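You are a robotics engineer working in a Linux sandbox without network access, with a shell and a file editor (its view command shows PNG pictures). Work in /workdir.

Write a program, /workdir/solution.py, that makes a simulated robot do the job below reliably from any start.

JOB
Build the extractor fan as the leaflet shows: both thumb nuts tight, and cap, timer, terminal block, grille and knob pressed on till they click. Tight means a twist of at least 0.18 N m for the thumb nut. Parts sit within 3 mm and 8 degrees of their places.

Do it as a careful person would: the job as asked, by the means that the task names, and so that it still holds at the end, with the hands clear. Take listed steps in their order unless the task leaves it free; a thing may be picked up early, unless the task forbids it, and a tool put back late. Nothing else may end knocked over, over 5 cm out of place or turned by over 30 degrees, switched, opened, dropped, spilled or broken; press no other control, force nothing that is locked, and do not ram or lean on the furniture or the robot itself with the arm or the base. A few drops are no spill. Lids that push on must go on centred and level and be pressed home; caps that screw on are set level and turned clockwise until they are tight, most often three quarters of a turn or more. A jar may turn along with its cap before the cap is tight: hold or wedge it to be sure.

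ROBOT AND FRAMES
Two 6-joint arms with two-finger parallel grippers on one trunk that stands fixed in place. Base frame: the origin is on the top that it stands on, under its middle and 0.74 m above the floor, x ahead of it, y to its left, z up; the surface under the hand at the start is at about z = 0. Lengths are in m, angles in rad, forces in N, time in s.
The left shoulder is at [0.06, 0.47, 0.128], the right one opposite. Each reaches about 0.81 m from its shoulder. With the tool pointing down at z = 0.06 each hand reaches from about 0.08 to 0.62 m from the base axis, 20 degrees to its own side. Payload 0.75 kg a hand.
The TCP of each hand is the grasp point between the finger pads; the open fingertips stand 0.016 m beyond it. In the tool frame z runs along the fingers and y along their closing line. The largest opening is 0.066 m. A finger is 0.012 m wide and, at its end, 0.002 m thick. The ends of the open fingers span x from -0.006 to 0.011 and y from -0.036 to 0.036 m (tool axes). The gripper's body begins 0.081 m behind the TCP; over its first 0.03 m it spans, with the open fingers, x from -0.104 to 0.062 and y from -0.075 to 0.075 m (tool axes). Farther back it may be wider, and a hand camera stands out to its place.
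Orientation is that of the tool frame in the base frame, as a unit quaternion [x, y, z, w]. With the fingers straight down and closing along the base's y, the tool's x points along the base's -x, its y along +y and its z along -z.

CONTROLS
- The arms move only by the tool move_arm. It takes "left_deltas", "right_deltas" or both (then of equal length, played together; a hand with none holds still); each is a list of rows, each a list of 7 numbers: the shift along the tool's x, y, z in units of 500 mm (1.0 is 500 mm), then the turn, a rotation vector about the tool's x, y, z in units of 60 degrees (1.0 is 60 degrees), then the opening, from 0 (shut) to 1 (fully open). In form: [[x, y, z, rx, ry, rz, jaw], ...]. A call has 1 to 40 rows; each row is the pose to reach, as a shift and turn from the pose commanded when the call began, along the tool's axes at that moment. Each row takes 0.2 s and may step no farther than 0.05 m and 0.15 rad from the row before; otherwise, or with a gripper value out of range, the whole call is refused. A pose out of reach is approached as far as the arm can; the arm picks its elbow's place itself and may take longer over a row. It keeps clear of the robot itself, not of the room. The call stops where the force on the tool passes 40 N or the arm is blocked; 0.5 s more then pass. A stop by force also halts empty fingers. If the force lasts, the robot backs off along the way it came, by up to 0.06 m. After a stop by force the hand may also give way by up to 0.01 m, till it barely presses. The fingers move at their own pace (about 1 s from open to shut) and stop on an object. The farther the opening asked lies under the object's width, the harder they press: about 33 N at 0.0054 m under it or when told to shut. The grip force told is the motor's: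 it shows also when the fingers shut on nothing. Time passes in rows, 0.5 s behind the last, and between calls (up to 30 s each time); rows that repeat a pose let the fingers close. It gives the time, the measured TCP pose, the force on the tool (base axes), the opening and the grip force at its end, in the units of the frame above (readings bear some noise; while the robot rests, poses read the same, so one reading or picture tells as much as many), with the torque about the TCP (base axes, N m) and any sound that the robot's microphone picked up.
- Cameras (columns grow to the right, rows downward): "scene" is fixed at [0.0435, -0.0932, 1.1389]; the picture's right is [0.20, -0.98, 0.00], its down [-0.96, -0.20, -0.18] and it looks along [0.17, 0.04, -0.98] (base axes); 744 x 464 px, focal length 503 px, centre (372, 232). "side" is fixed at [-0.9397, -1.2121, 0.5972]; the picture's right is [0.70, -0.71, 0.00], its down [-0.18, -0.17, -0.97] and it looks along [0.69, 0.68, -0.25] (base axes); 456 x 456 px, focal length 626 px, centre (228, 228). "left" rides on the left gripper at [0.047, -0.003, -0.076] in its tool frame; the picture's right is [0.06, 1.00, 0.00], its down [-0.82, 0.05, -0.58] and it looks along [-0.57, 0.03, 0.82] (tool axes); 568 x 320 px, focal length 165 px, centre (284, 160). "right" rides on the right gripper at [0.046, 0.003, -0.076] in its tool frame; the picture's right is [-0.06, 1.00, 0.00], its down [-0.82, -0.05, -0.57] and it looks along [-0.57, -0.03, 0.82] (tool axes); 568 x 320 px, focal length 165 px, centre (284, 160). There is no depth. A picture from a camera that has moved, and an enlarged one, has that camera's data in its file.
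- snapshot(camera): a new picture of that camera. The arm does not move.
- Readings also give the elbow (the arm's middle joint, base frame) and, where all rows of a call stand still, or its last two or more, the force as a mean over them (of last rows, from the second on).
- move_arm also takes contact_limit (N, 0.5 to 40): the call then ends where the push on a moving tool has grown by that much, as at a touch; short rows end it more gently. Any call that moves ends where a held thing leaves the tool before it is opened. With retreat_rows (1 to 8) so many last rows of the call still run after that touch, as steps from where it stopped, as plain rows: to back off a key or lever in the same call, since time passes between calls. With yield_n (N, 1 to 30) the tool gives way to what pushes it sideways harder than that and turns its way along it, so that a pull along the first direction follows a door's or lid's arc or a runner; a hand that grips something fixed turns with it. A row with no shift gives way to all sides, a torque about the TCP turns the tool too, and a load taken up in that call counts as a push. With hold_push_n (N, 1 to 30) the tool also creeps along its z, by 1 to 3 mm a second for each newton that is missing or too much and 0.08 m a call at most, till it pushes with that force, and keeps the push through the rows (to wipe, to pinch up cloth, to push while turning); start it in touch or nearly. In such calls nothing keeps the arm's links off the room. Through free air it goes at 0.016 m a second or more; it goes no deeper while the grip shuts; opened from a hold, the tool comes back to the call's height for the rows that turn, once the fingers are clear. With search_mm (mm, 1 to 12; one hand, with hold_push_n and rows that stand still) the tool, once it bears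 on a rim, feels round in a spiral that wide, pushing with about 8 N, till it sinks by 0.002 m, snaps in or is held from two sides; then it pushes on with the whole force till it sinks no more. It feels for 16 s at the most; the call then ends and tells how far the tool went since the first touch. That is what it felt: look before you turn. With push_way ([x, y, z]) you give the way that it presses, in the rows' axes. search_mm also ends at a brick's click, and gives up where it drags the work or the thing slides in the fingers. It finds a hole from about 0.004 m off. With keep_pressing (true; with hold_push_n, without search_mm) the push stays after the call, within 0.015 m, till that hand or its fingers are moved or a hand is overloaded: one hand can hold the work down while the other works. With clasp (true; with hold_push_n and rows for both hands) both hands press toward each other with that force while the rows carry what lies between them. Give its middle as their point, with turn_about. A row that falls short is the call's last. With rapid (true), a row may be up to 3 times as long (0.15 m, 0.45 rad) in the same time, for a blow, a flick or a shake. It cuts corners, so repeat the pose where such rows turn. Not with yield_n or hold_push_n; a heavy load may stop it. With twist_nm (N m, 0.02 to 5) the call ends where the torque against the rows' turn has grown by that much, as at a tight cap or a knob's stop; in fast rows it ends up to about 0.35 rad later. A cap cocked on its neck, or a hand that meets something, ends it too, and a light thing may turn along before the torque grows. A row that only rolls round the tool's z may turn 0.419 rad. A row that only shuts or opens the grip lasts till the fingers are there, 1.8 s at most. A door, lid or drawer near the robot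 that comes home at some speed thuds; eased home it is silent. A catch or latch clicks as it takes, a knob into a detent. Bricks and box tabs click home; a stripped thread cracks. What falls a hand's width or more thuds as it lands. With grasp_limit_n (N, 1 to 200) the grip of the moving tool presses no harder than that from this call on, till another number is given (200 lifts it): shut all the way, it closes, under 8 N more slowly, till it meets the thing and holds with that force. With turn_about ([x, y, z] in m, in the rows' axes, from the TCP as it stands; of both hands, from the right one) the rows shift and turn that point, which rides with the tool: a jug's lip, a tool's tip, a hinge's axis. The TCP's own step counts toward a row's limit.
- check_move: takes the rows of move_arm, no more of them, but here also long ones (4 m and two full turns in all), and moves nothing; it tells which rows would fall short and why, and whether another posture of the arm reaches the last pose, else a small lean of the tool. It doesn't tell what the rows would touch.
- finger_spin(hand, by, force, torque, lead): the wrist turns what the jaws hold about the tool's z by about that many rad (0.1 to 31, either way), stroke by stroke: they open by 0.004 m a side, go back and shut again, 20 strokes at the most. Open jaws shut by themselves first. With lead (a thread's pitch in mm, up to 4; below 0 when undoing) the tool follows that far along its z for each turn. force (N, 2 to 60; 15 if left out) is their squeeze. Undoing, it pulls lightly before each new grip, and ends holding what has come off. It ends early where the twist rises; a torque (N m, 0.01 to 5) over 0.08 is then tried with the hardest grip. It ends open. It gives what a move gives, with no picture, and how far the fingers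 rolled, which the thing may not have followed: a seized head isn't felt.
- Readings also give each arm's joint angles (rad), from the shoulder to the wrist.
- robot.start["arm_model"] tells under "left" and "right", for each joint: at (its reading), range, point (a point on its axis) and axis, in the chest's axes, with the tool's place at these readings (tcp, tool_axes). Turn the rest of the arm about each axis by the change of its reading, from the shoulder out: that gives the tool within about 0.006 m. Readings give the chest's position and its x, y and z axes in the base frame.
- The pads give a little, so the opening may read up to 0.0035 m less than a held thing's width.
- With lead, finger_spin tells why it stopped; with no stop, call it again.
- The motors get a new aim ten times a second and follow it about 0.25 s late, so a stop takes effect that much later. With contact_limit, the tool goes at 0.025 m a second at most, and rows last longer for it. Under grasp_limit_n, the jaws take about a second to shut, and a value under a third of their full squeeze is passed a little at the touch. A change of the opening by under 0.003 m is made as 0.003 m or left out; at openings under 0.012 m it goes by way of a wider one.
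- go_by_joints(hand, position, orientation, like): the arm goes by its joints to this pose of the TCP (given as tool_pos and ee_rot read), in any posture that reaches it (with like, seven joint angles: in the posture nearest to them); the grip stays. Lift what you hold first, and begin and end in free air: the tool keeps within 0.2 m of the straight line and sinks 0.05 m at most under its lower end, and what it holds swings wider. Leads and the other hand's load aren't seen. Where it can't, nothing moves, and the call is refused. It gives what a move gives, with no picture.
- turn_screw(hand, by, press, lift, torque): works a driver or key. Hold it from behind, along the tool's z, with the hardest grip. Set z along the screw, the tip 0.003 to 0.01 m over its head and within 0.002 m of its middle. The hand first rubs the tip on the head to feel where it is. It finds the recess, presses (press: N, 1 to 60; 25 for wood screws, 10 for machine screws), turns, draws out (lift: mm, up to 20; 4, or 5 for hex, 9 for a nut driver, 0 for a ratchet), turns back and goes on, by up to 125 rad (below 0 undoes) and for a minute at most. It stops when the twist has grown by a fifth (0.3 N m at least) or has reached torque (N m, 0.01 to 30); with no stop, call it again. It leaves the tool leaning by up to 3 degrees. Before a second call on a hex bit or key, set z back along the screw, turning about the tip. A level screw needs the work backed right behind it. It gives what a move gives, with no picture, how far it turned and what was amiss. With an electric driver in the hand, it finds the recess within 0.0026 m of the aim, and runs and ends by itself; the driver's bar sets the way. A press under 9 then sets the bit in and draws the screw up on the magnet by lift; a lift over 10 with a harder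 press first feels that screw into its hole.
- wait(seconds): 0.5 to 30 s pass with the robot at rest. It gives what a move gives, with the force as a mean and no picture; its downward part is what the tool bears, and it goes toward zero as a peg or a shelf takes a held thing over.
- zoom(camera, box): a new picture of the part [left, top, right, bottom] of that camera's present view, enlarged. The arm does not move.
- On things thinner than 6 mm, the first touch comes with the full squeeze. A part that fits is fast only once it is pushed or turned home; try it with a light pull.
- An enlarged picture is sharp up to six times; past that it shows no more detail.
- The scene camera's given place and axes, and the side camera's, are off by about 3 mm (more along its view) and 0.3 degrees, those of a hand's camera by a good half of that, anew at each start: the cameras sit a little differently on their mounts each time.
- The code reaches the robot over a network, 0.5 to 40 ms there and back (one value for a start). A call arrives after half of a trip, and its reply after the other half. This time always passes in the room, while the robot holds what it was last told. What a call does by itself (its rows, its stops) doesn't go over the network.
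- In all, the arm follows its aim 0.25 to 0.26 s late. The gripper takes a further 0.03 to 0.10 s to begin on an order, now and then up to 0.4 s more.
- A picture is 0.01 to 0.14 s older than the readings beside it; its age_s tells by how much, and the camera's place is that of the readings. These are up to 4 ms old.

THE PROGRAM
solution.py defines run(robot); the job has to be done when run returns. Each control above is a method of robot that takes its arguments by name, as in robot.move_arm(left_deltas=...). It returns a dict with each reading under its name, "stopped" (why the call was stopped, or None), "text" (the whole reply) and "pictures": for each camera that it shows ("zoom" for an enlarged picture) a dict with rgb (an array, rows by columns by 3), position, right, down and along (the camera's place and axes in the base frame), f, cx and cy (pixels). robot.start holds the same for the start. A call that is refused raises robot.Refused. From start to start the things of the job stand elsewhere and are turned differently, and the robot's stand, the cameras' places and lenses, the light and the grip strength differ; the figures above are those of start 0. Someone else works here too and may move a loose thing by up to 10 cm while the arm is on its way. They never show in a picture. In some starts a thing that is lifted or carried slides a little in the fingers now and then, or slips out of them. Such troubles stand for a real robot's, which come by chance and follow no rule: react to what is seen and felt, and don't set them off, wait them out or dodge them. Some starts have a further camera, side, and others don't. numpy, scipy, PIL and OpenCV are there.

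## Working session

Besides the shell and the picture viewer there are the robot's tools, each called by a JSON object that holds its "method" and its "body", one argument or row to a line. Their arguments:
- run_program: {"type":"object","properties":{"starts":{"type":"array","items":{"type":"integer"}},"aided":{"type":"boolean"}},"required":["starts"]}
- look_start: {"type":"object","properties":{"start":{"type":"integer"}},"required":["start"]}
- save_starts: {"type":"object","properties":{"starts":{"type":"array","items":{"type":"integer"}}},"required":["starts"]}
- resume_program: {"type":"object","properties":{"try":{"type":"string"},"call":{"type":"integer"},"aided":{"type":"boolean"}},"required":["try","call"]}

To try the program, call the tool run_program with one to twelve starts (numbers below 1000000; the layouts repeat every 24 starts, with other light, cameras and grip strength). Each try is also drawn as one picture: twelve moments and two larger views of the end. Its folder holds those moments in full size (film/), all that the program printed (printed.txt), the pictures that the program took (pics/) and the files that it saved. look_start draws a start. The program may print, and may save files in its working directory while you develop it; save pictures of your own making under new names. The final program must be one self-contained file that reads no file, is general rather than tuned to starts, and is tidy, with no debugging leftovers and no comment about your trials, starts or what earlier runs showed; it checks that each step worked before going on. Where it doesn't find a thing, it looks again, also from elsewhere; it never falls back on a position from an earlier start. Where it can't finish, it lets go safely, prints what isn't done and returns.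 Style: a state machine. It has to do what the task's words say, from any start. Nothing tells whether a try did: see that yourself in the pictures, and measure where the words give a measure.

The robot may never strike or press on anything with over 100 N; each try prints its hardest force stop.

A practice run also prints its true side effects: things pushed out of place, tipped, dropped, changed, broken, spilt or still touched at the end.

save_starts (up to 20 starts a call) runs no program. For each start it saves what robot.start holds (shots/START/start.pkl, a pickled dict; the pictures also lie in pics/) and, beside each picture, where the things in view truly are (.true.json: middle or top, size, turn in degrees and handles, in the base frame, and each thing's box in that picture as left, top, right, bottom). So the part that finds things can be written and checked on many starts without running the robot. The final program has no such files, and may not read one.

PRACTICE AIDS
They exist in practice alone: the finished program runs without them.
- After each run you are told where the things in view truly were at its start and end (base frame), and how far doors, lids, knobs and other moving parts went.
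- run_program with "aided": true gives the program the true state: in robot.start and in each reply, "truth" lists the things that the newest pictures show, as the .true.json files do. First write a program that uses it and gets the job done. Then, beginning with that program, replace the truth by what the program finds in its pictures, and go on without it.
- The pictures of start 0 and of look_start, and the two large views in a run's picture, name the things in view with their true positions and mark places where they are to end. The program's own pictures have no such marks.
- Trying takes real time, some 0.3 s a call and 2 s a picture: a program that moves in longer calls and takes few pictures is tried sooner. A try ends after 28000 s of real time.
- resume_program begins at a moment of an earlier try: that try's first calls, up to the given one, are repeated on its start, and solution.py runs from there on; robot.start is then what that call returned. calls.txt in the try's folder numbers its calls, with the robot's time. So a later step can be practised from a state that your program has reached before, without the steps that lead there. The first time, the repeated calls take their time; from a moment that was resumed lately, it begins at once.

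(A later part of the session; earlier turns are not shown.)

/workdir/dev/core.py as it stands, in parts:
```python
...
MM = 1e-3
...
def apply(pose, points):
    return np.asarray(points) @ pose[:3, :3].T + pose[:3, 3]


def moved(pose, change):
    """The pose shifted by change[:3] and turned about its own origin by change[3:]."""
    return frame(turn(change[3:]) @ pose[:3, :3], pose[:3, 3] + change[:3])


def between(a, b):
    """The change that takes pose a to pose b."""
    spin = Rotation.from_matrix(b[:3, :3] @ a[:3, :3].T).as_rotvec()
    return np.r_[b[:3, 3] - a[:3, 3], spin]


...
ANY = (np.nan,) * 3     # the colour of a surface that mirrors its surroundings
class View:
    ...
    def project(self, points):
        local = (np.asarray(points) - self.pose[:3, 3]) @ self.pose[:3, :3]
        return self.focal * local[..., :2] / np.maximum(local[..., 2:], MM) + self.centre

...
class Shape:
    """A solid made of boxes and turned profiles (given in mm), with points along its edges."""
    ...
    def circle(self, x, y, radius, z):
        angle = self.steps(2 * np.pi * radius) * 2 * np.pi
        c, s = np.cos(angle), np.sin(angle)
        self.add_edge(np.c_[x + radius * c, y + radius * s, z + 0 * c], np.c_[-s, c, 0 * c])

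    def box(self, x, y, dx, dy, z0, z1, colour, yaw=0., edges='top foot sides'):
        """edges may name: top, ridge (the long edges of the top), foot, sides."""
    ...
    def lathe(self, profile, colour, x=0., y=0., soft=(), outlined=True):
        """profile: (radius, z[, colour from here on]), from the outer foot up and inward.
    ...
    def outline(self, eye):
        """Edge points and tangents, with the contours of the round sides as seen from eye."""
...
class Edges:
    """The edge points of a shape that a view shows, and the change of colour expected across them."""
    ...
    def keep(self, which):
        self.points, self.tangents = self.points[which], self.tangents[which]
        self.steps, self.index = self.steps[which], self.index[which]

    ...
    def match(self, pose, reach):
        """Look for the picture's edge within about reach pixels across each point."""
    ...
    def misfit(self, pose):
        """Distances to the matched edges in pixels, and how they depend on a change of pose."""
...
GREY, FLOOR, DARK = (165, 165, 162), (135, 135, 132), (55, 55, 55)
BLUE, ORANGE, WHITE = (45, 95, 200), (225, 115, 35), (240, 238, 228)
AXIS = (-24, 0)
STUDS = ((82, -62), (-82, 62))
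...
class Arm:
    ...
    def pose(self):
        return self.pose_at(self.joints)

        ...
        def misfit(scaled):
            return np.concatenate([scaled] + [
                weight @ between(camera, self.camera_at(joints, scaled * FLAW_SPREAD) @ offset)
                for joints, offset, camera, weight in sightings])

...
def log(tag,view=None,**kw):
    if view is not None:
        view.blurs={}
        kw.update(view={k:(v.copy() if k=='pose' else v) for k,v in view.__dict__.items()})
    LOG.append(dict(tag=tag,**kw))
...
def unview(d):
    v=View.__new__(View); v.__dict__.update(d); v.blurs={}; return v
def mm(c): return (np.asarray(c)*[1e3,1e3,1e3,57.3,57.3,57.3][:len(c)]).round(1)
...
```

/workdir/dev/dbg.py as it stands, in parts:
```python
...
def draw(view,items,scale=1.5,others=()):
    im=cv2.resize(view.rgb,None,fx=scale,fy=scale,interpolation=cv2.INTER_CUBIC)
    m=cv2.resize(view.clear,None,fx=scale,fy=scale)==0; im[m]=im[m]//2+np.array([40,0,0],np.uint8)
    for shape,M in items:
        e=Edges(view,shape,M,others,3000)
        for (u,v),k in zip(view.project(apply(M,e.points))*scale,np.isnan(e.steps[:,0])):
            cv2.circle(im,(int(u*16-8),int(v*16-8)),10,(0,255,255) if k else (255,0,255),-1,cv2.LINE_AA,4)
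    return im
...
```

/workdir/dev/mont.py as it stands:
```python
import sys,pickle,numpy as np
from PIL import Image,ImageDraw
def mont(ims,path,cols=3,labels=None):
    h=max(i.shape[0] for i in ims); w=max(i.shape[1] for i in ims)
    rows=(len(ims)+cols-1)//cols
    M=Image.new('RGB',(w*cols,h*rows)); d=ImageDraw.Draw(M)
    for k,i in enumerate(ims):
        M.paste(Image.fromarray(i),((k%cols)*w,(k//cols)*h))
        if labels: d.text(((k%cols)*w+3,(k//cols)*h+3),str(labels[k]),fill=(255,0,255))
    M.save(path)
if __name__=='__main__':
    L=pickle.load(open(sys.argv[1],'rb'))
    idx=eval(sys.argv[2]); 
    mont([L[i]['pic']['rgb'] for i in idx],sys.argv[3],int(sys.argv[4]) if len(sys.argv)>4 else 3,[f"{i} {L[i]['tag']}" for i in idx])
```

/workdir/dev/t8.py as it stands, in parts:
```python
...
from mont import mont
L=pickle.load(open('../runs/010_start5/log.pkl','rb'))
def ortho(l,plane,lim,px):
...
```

View /tmp/a.png

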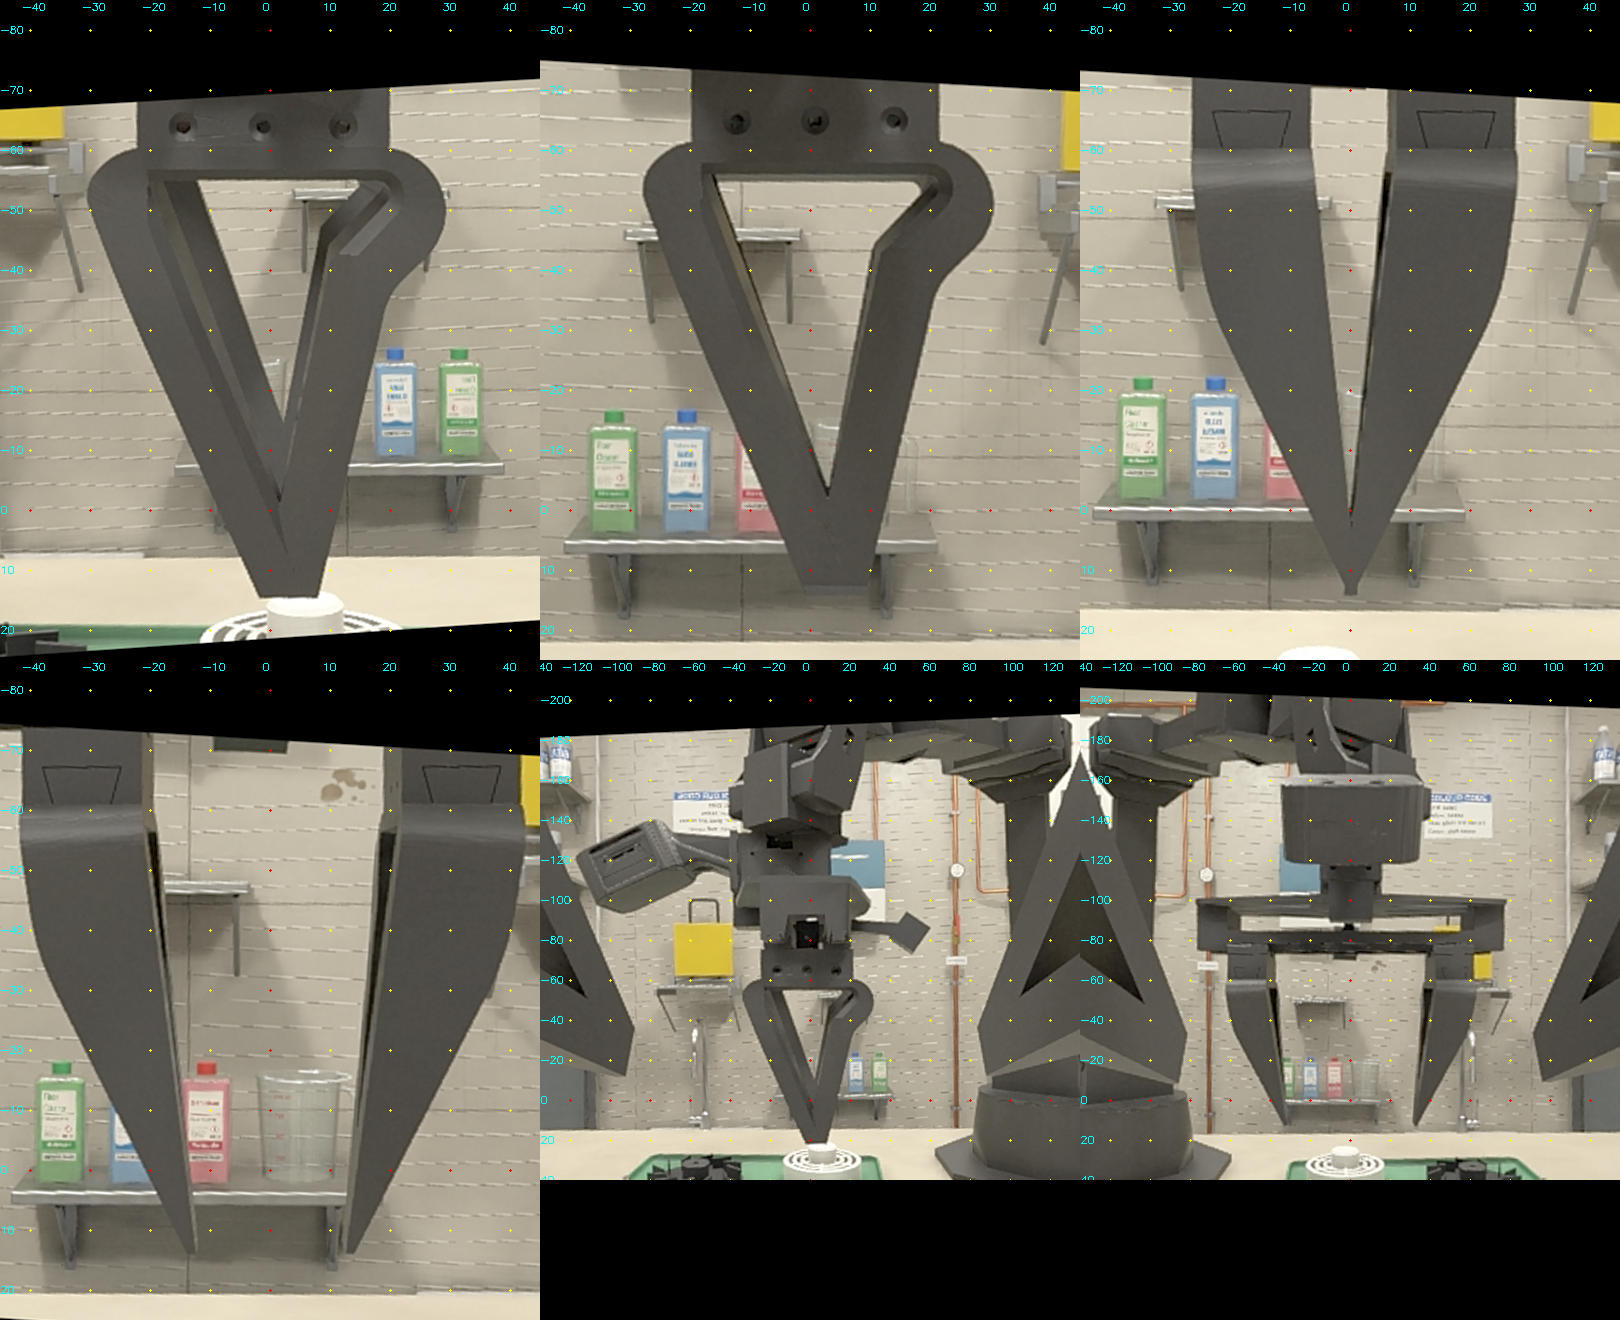

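```bash
cd /workdir/dev; cat > ba2.py <<'EOF'
from core import *
from mont import mont
COUNTS=[None,[]]
def steps(self,length):
    n=max(2,int(length/self.spacing)) if COUNTS[0] is None else COUNTS[0][len(COUNTS[1])]
    COUNTS[1].append(n); return (np.arange(n)+.5)/n
def bundle(build,P,data,free,reaches=(12,12,10,8,6,6,4,4,3,3,2.5,2.5),spread=[.003,.003,.0004,.004,.004,.1],psig=2.):
    old=Shape.steps; Shape.steps=steps
    P=dict(P); P0=dict(P); M0=[d[1].copy() for d in data]
    G=lambda p:type('G',(),p)
    for reach in reaches:
        COUNTS[:]=None,[]; m=build(G(P)); ns=COUNTS[1]; ms=[]
        for k in free: COUNTS[:]=ns,[]; ms.append(build(G({**P,k:P[k]+.01})))
        H=np.eye(len(free))/psig**2; g=np.array([P0[k]-P[k] for k in free])/psig**2; keep=[]; tot=[]
        for d,Mp in zip(data,M0):
            vs,M=d[:2]; Js=[];Ks=[];rs=[];ws=[]
            for v in vs:
                COUNTS[:]=None,[]; e=Edges(v,m,M,limit=3000); no=COUNTS[1]
                if not len(e): continue
                e.match(M,reach); r,J=e.misfit(M); uv=v.project(apply(M,e.points)); o=apply(inv(M),v.pose[:3,3]); K=[]
                COUNTS[:]=None,[]; n0=len(m.outline(o)[0])
                for mk in ms:
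                    COUNTS[:]=no+[3]*20,[]; Xk=mk.outline(o)[0]
                    K.append(((v.project(apply(M,Xk[e.index]))-uv)*e.across).sum(1)/.01 if len(Xk)==n0 else 0*r)
                Js.append(J); Ks.append(np.array(K).T); rs.append(r); ws.append(e.weight/(1+(r/(reach*.45))**2)**2)
            J,K,r,w=np.vstack(Js),np.vstack(Ks),np.concatenate(rs),np.concatenate(ws); tot.append(w.mean()); w=w*.2
            Li=np.diag(1/np.square(spread)); A=inv(J.T@(J*w[:,None])+Li); B=J.T@(K*w[:,None]); b=J.T@(w*r)+Li@between(M,Mp)
            H+=K.T@(K*w[:,None])-B.T@A@B; g+=K.T@(w*r)-B.T@A@b; keep.append((A,B,b))
        dp=np.linalg.solve(H,g)
        for k,x in zip(free,dp): P[k]+=x
        for d,(A,B,b) in zip(data,keep): d[1]=moved(d[1],A@(b-B@dp))
    Shape.steps=old
    print('score',np.round(tot,2),'shift',[mm(between(a,d[1])) for a,d in zip(M0,data)][:3])
    print(', '.join(f'{k}={P[k]:.2f}({s:.2f})' for k,s in zip(free,np.sqrt(np.diag(inv(H))))))
    return P,build(G(P))
EOF
cat > t9.py <<'EOF'
from ba2 import *
L=pickle.load(open('../runs/010_start5/log.pkl','rb'))
def side(l,lim,px,horizontal=None):
    v=unview(l['view']); M=l['M']; e=apply(inv(M),v.pose[:3,3]); a=np.arctan2(e[1],e[0])+np.pi/2
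    A,Z=np.meshgrid(np.arange(lim[0],lim[1],1/px),np.arange(lim[3],lim[2],-1/px))
    P=np.stack([A*np.cos(a),A*np.sin(a),Z] if horizontal is None else [A,Z,0*A+horizontal],-1)*MM
    im=cv2.remap(v.rgb,(v.project(apply(M,P))-.5).astype('f4'),None,cv2.INTER_CUBIC)
    for k in range(-200,200,10):
        x=int((k-lim[0])*px); y=int((lim[3]-k)*px)
        for yy in range(-200,200,10): cv2.circle(im,(x,int((lim[3]-yy)*px)),1,(255,0,0),-1)
        if k%20==0: cv2.putText(im,str(k),(x-8,10),0,.35,(255,0,255)); cv2.putText(im,str(k),(0,y+3),0,.35,(255,0,255))
    return im
if __name__=='__main__':
    H=[l for l in L if l['tag']=='hood']; Z=[l for l in L if l['tag']=='hoodz']
    ims=[side(H[2],(-110,110,-90,90),2.55,66),side(Z[1],(-70,90,-55,85),3.4,72),side(Z[2],(-70,90,-55,85),3.4,76)]+[l['view']['rgb'] for l in Z[3:]]
    mont(ims,'/tmp/a.png',3)
EOF
python3 t9.py
```

```text
(no output)
```

View /tmp/a.png

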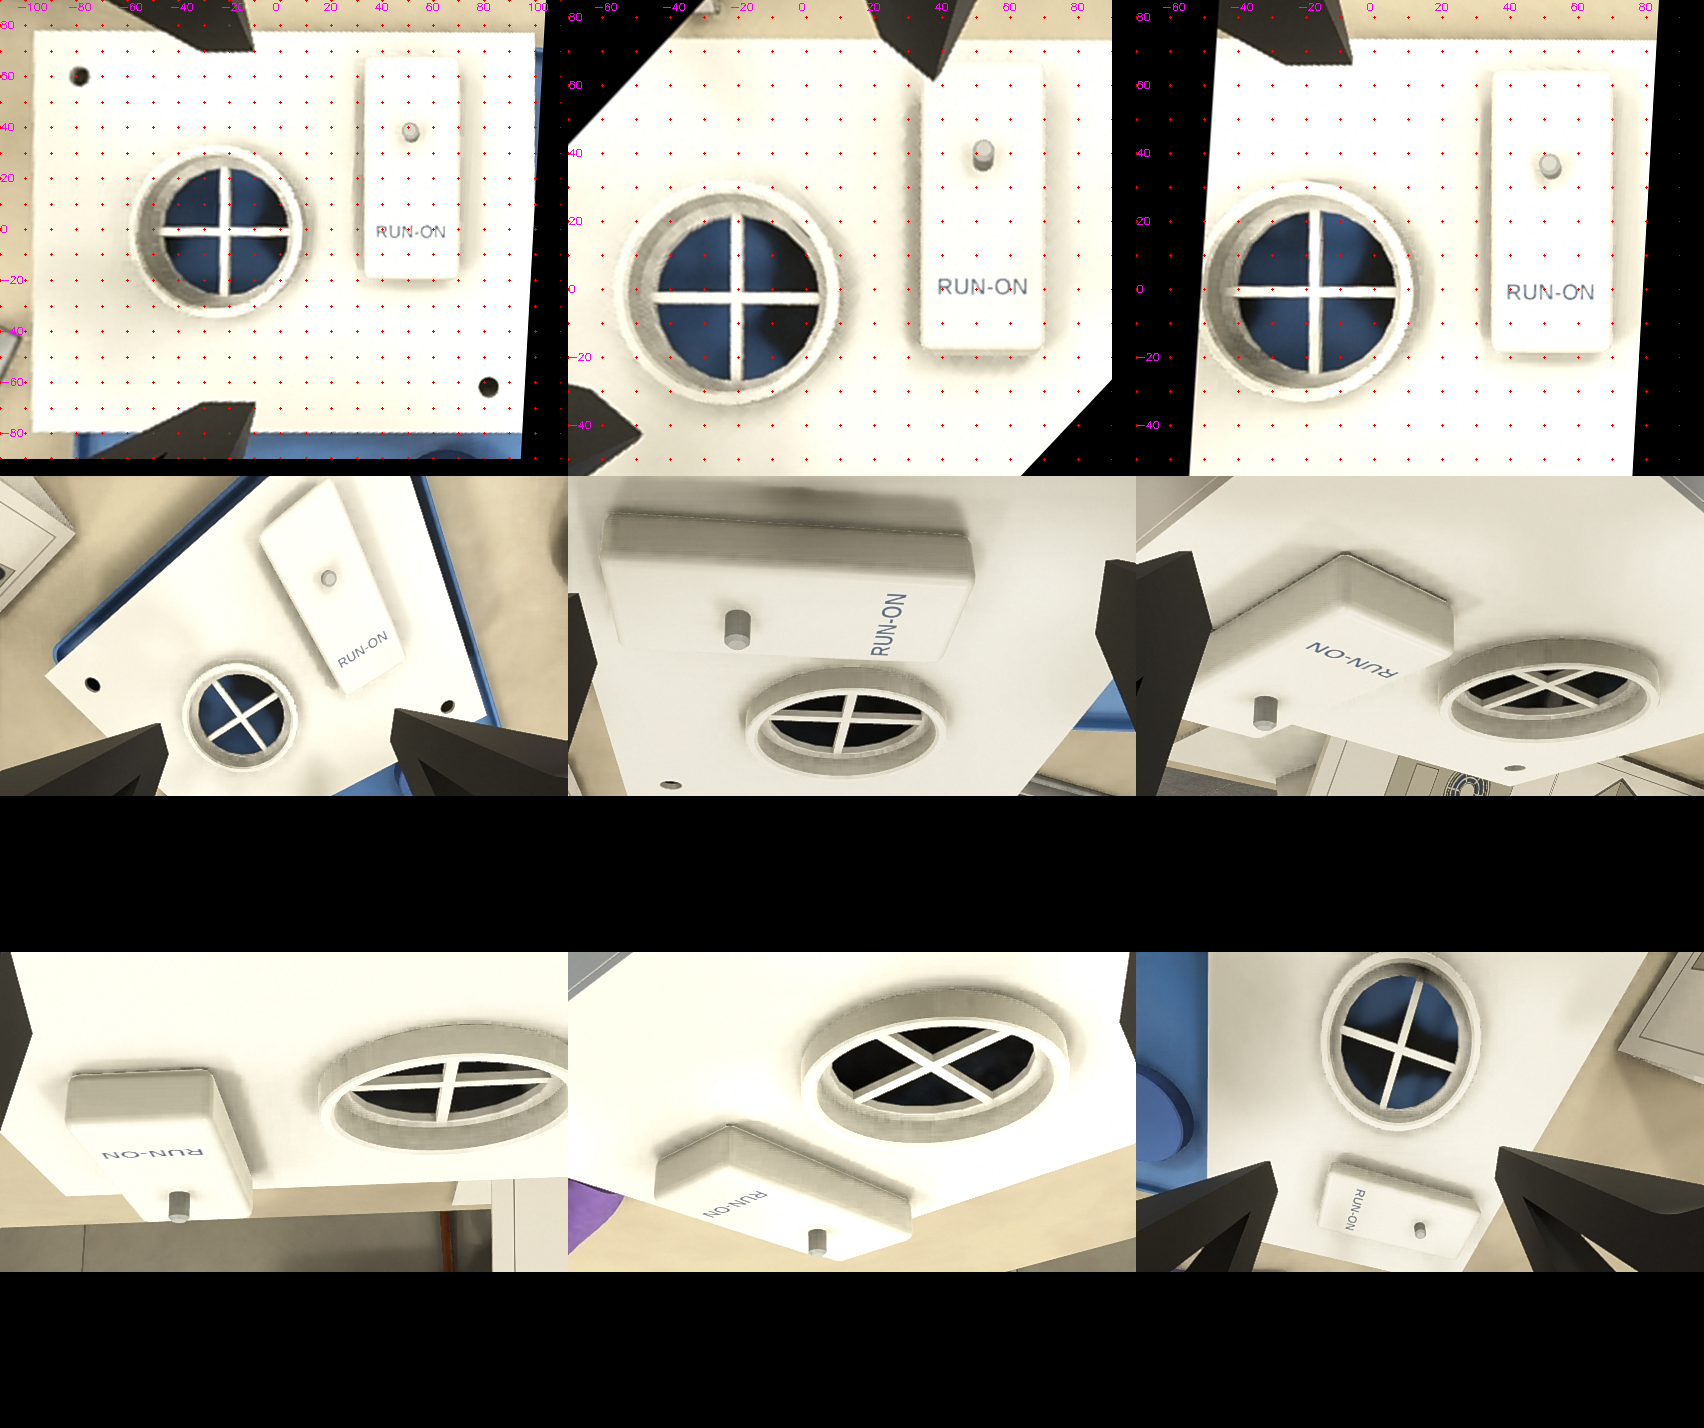

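```bash
cd /workdir/dev; cat > t10.py <<'EOF'
from ba2 import *
L=pickle.load(open('../runs/010_start5/log.pkl','rb'))
def hood(g):
    s=Shape(1.5).box(0,0,g.W,g.L,0,g.h,WHITE)
    for x,y in STUDS: s.lathe([(g.hr,g.h+.05),(0,g.h+.05)],DARK,x,y)
    s.lathe([(g.ro,g.h),(g.ro,g.rh),(g.ri,g.rh),(g.ri,g.h)],WHITE,*AXIS)
    s.lathe([(g.op,g.h+.05),(0,g.h+.05)],DARK,*AXIS)
    for a in(0,np.pi/2): s.box(*AXIS,2*g.op,g.bw,g.h-3,g.h+.1,WHITE,a,'ridge')
    s.box(g.bx,g.by,g.bdx,g.bdy,g.h,g.bh,WHITE,edges='top foot')
    s.lathe([(g.sr,g.bh),(g.sr,g.sh-.7),(g.sr-.7,g.sh),(0,g.sh)],(150,150,145),g.sx,g.sy,soft=(1,))
    return s
data=[[[unview(a['view']),unview(b['view'])],a['M'].copy()] for a,b in zip([l for l in L if l['tag']=='hood'],[l for l in L if l['tag']=='hoodz'])]
P=dict(W=200,L=160,h=61,hr=4,ro=34,ri=30,rh=71,op=26,bw=3.5,bx=53,by=25,bdx=36,bdy=85,bh=75,sr=3,sh=85,sx=53,sy=40)
P,m=bundle(hood,P,data,list(P),spread=[.001,.001,.0003,.002,.002,.01])
mont([draw(data[i][0][j],[(m,data[i][1])]) for i,j in((1,0),(4,0),(5,0),(2,1),(4,1),(7,1))],'/tmp/a.png',2)
EOF
python3 t10.py
cat > t11.py <<'EOF'
from t9 import *
ims=[]
for n in ['fan motor','impeller','spinner cap','round grille','timer knob','capacitor','filter pad','thumb nut']:
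    ls=[l for l in L if l['tag']==n]; l=ls[1]; r=50 if n in('impeller','round grille','filter pad') else 30
    ims.append(side(l,(-r,r,-r*.5,r*1.9),210/r))
mont(ims,'/tmp/b.png',4)
EOF
python3 t11.py
```

```text
score [0.63 0.77 0.71 0.76 0.62 0.62 0.59 0.59 0.65] shift [array([-0.5,  0.1, -0.1,  0.1, -0.1, -0.2]), array([-0.4,  0.3, -0. ,  0.1, -0. , -0.1]), array([-0.8,  0.1, -0.1,  0.1,  0. , -0.2])]
W=200.94(0.15), L=160.62(0.12), h=61.79(0.09), hr=3.63(0.12), ro=33.27(0.04), ri=29.58(0.04), rh=69.07(0.10), op=25.30(0.05), bw=3.81(0.06), bx=52.00(0.06), by=26.12(0.12), bdx=35.27(0.08), bdy=87.17(0.24), bh=75.70(0.10), sr=2.82(0.07), sh=84.85(0.20), sx=52.18(0.10), sy=36.26(0.11)
```

View /tmp/a.png

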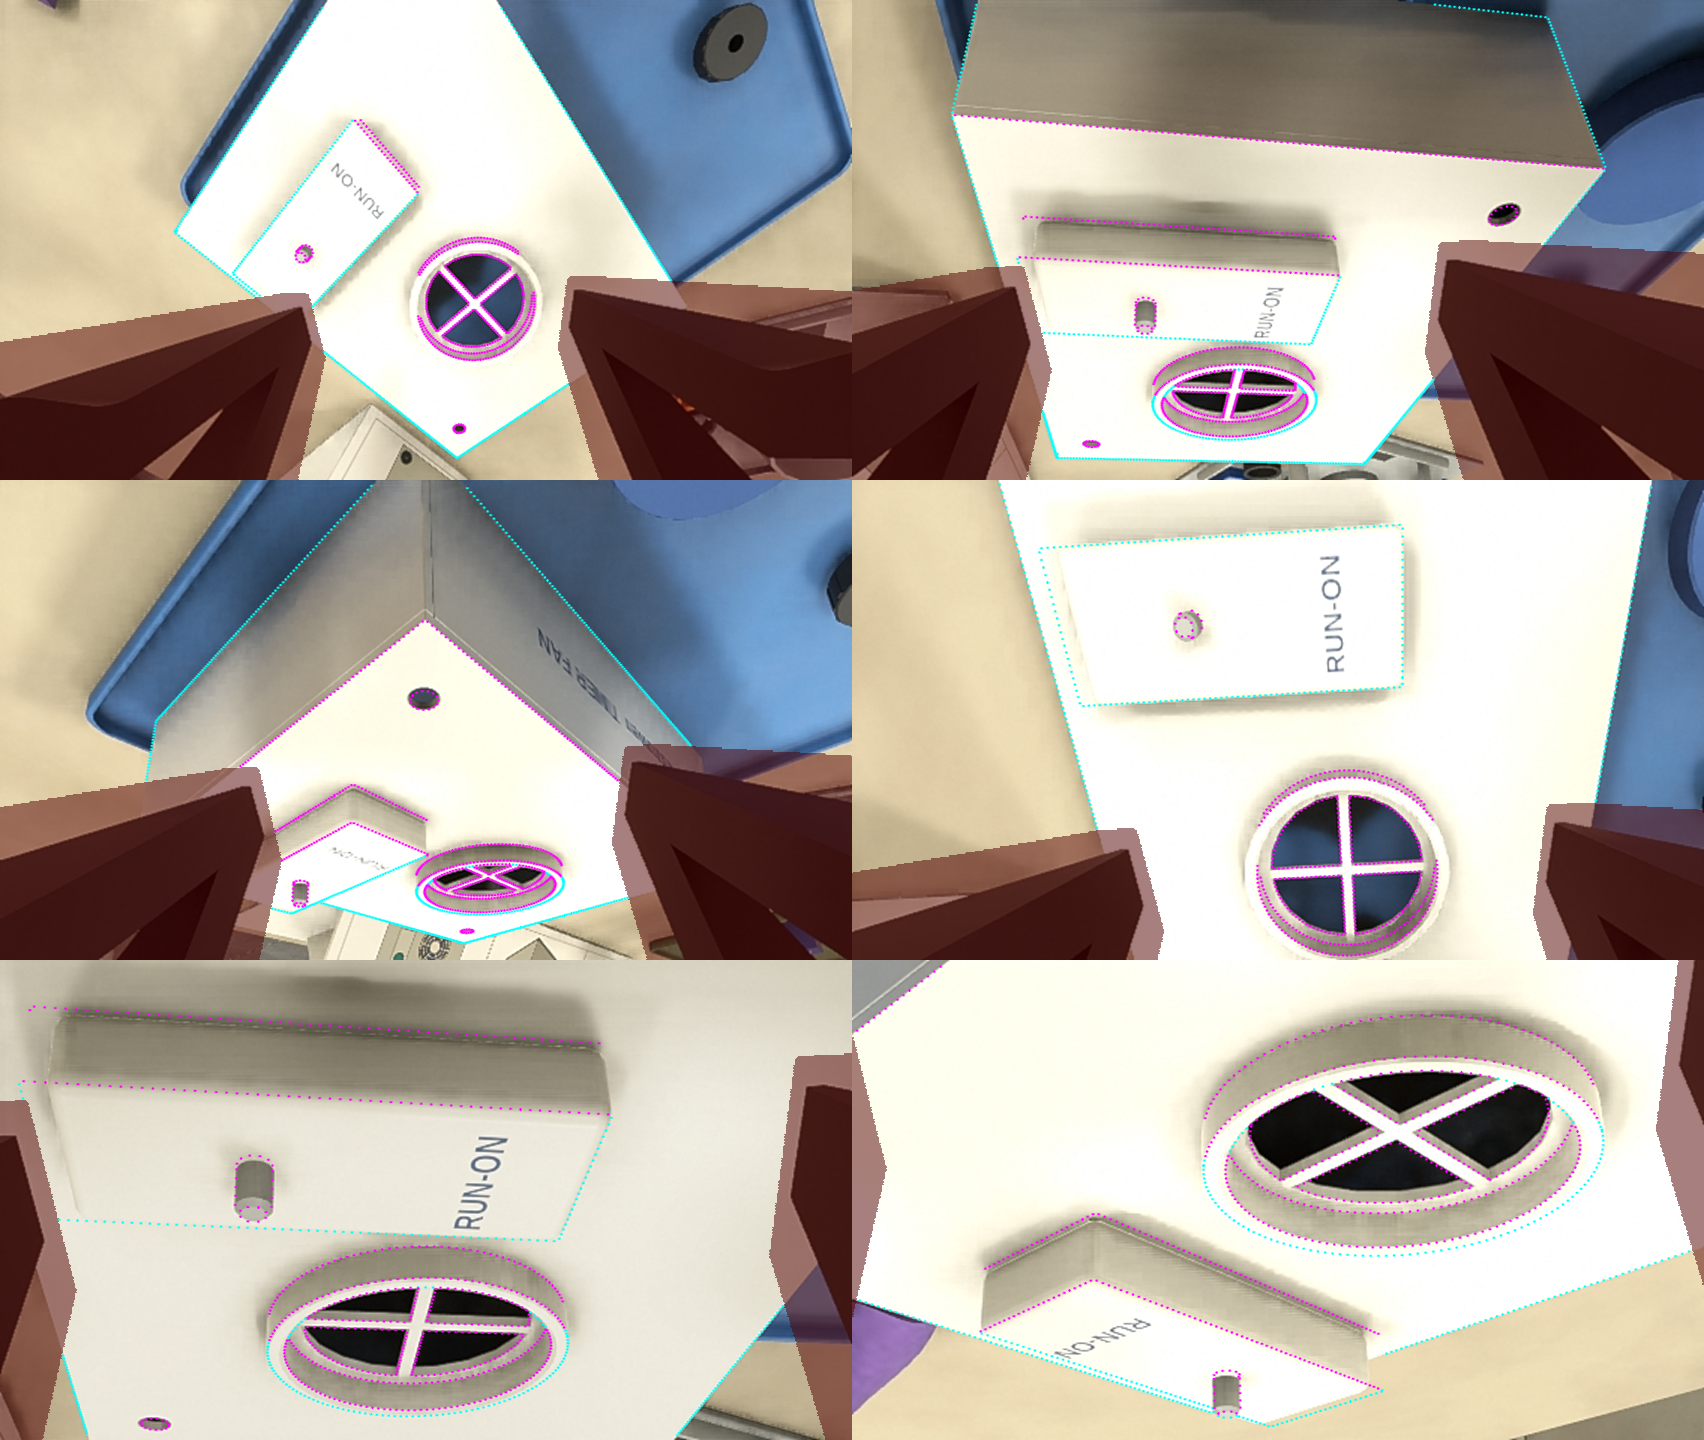

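View /tmp/b.png

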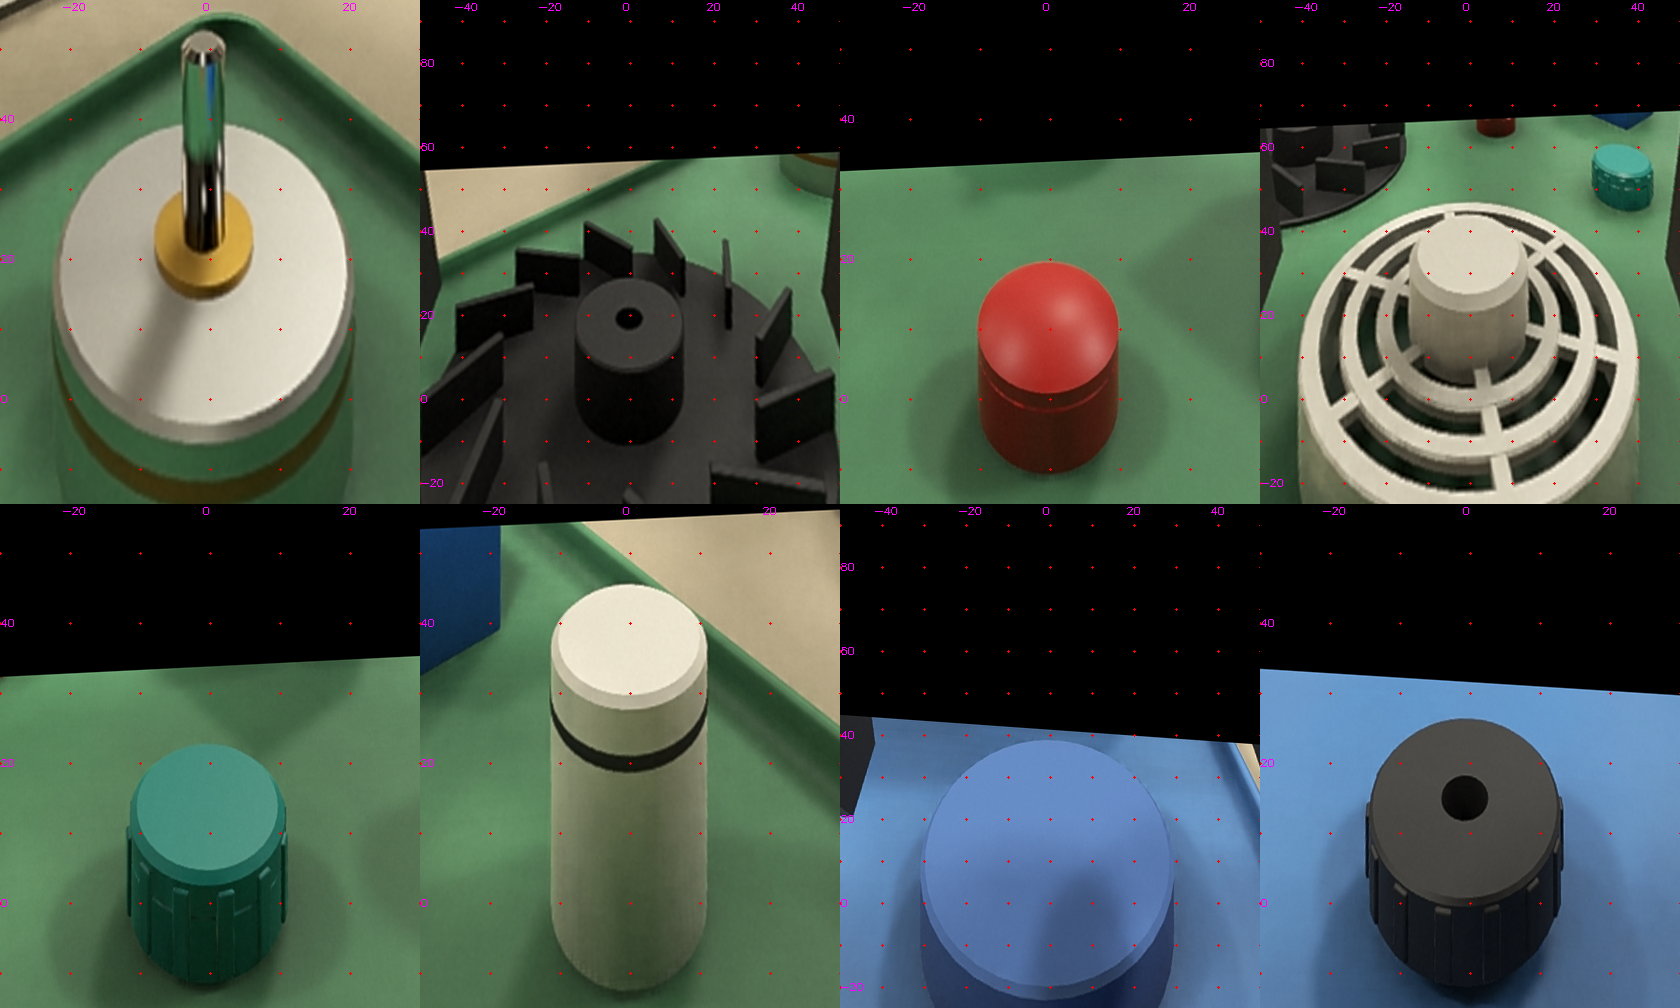

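```bash
cd /workdir/dev; cat > t12.py <<'EOF'
from ba2 import *
L=pickle.load(open('../runs/010_start5/log.pkl','rb'))
BRASS=(200,150,40); RED=(205,45,40); TEAL=(50,150,135); PAD=(90,130,205)
def motor(g): return Shape(.7).lathe([(21,0),(21,g.b0,(80,60,20)),(21,g.b1,ANY),(21,g.h-g.c,(170,170,165)),(21-g.c2,g.h,(215,210,200)),(g.cr,g.h,BRASS),(g.cr,g.ch),(3,g.ch,ANY),(3,g.top-1),(g.tr,g.top),(0,g.top)],ANY)
def imp(g):
    s=Shape(.7).lathe([(g.R,0),(g.R,g.t),(g.r,g.t),(g.r,g.h-g.c),(g.r-g.c,g.h),(g.b,g.h,(5,5,5)),(g.b,0)],DARK,soft=(6,))
    return s
def cap(g): return Shape(.5).lathe([(g.r,0),(g.r,g.h),(g.r*.87,g.h+g.d*.5),(g.r*.5,g.h+g.d*.87),(0,g.h+g.d)],RED,soft=(2,3))
def knob(g): return Shape(.5).lathe([(g.r,0),(g.r,g.h-g.c),(g.r-g.c2,g.h),(0,g.h)],TEAL)
def capa(g): return Shape(.5).lathe([(g.r,0),(g.r,g.b0,(30,30,30)),(g.r,g.b1,(190,190,175)),(g.r,g.h-g.c,(215,210,195)),(g.r-g.c2,g.h,WHITE),(0,g.h)],(190,190,175))
def pad(g): return Shape(1).lathe([(g.r,0),(g.r,g.h-g.c),(g.r-g.c2,g.h),(0,g.h)],PAD)
def nut(g): return Shape(.5).lathe([(g.r,0),(g.r,g.h-g.c),(g.r-g.c2,g.h),(g.b,g.h,(5,5,5)),(g.b,0)],DARK,soft=(4,))
def grille(g):
    s=Shape(.8).lathe([(g.R,0),(g.R,g.h),(g.r1,g.h,DARK),(g.r2,g.h,WHITE),(g.r3,g.h,DARK),(g.r4,g.h,WHITE),(g.r5,g.h,DARK),(g.br,g.h,WHITE),(g.br,g.H-g.c),(g.br-g.c2,g.H),(0,g.H)],WHITE)
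    return s
def timer(g):
    s=Shape(.7).box(0,0,g.a,g.b,0,g.h,BLUE)
    for y in(-g.y,g.y): s.lathe([(g.r,g.h),(g.r,g.h+g.t),(0,g.h+g.t)],WHITE,0,y,soft=(0,))
    return s
S={'fan motor':(motor,dict(b0=10,b1=14,h=21,c=1.5,c2=1,cr=7,ch=22.5,top=51,tr=2)),'impeller':(imp,dict(R=45,t=2,r=13,h=19,c=.7,b=3.3)),'spinner cap':(cap,dict(r=10,h=9.5,d=4.5)),
'timer knob':(knob,dict(r=11.3,h=14,c=1.3,c2=1.3)),'capacitor':(capa,dict(r=11,h=38,c=1.2,c2=1,b0=28,b1=30)),'filter pad':(pad,dict(r=29.3,h=17,c=1.5,c2=1)),'thumb nut':(nut,dict(r=13.5,h=15,c=1,c2=1,b=3.3)),
'round grille':(grille,dict(R=37.5,h=15,r1=33.5,r2=29,r3=25.5,r4=21,r5=17.5,br=13,H=35,c=2,c2=1.5)),'timer module':(timer,dict(a=26,b=40,h=32,y=9,r=3.5,t=.2))}
import sys
ims=[]
for n,(f,P) in S.items():
    ls=[l for l in L if l['tag']==n]
    if n=='thumb nut': data=[[[unview(l['view']) for l in ls[k:k+2]],ls[k]['M'].copy()] for k in(0,2)]
    else: data=[[[unview(l['view']) for l in ls],ls[0]['M'].copy()]]
    print(n)
    P,m=bundle(f,P,data,list(P),spread=[.001,.001,.0003,.002,.002,.01])
    ims.append(draw(data[0][0][1],[(m,data[0][1])],1.5)[:,180:-180])
mont(ims,'/tmp/a.png',3)
EOF
python3 t12.py
```

```text
fan motor
score [0.54] shift [array([ 0. ,  1. ,  0.5, -0. , -0. , -0. ])]
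b0=13.42(0.21), b1=13.45(0.21), h=21.98(0.19), c=1.18(0.11), c2=1.01(0.04), cr=6.98(0.05), ch=23.87(0.22), top=50.95(0.23), tr=1.87(0.11)
impeller
score [0.65] shift [array([0.1, 0.2, 0.9, 0. , 0.1, 0. ])]
R=45.89(0.04), t=2.01(0.14), r=12.69(0.06), h=18.09(0.15), c=-0.01(0.08), b=3.01(0.13)
spinner cap
score [0.63] shift [array([-0.3,  0.7,  0.8,  0. , -0. ,  0. ])]
r=9.97(0.02), h=10.64(0.10), d=4.18(0.72)
timer knob
score [0.56] shift [array([ 0.3,  0.5,  0.9,  0. , -0. , -0. ])]
r=10.99(0.02), h=13.76(0.10), c=1.07(0.07), c2=0.97(0.03)
capacitor
score [0.62] shift [array([-0.1,  0.2,  1.1,  0. , -0.1, -0. ])]
r=11.07(0.02), h=36.51(0.08), c=0.01(0.07), c2=-0.02(0.04), b0=28.44(0.09), b1=30.00(2.00)
filter pad
score [0.54] shift [array([-0.8,  0.7,  0.6,  0. , -0. ,  0. ])]
r=28.81(0.06), h=16.05(0.24), c=0.34(0.14), c2=-0.16(0.06)
thumb nut
score [0.53 0.47] shift [array([-0.2,  1. ,  0. ,  0. ,  0.1, -0. ]), array([ 0. ,  0.9,  0.2, -0. ,  0. , -0. ])]
r=13.15(0.02), h=15.28(0.14), c=0.01(0.06), c2=0.00(0.03), b=3.27(0.04)
round grille
score [0.71] shift [array([-0.2,  0.6,  0.9,  0.1,  0. ,  0. ])]
R=37.94(0.03), h=20.75(0.16), r1=33.65(0.04), r2=29.58(0.04), r3=25.61(0.04), r4=21.67(0.05), r5=17.60(0.06), br=14.57(0.08), H=35.97(0.20), c=2.32(0.20), c2=1.53(0.13)
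timer module
score [0.75] shift [array([-0. ,  0.5,  0.3, -0.1, -0. , -0.5])]
a=25.65(0.05), b=39.43(0.09), h=31.57(0.11), y=9.00(0.07), r=3.52(0.04), t=0.63(0.09)
```

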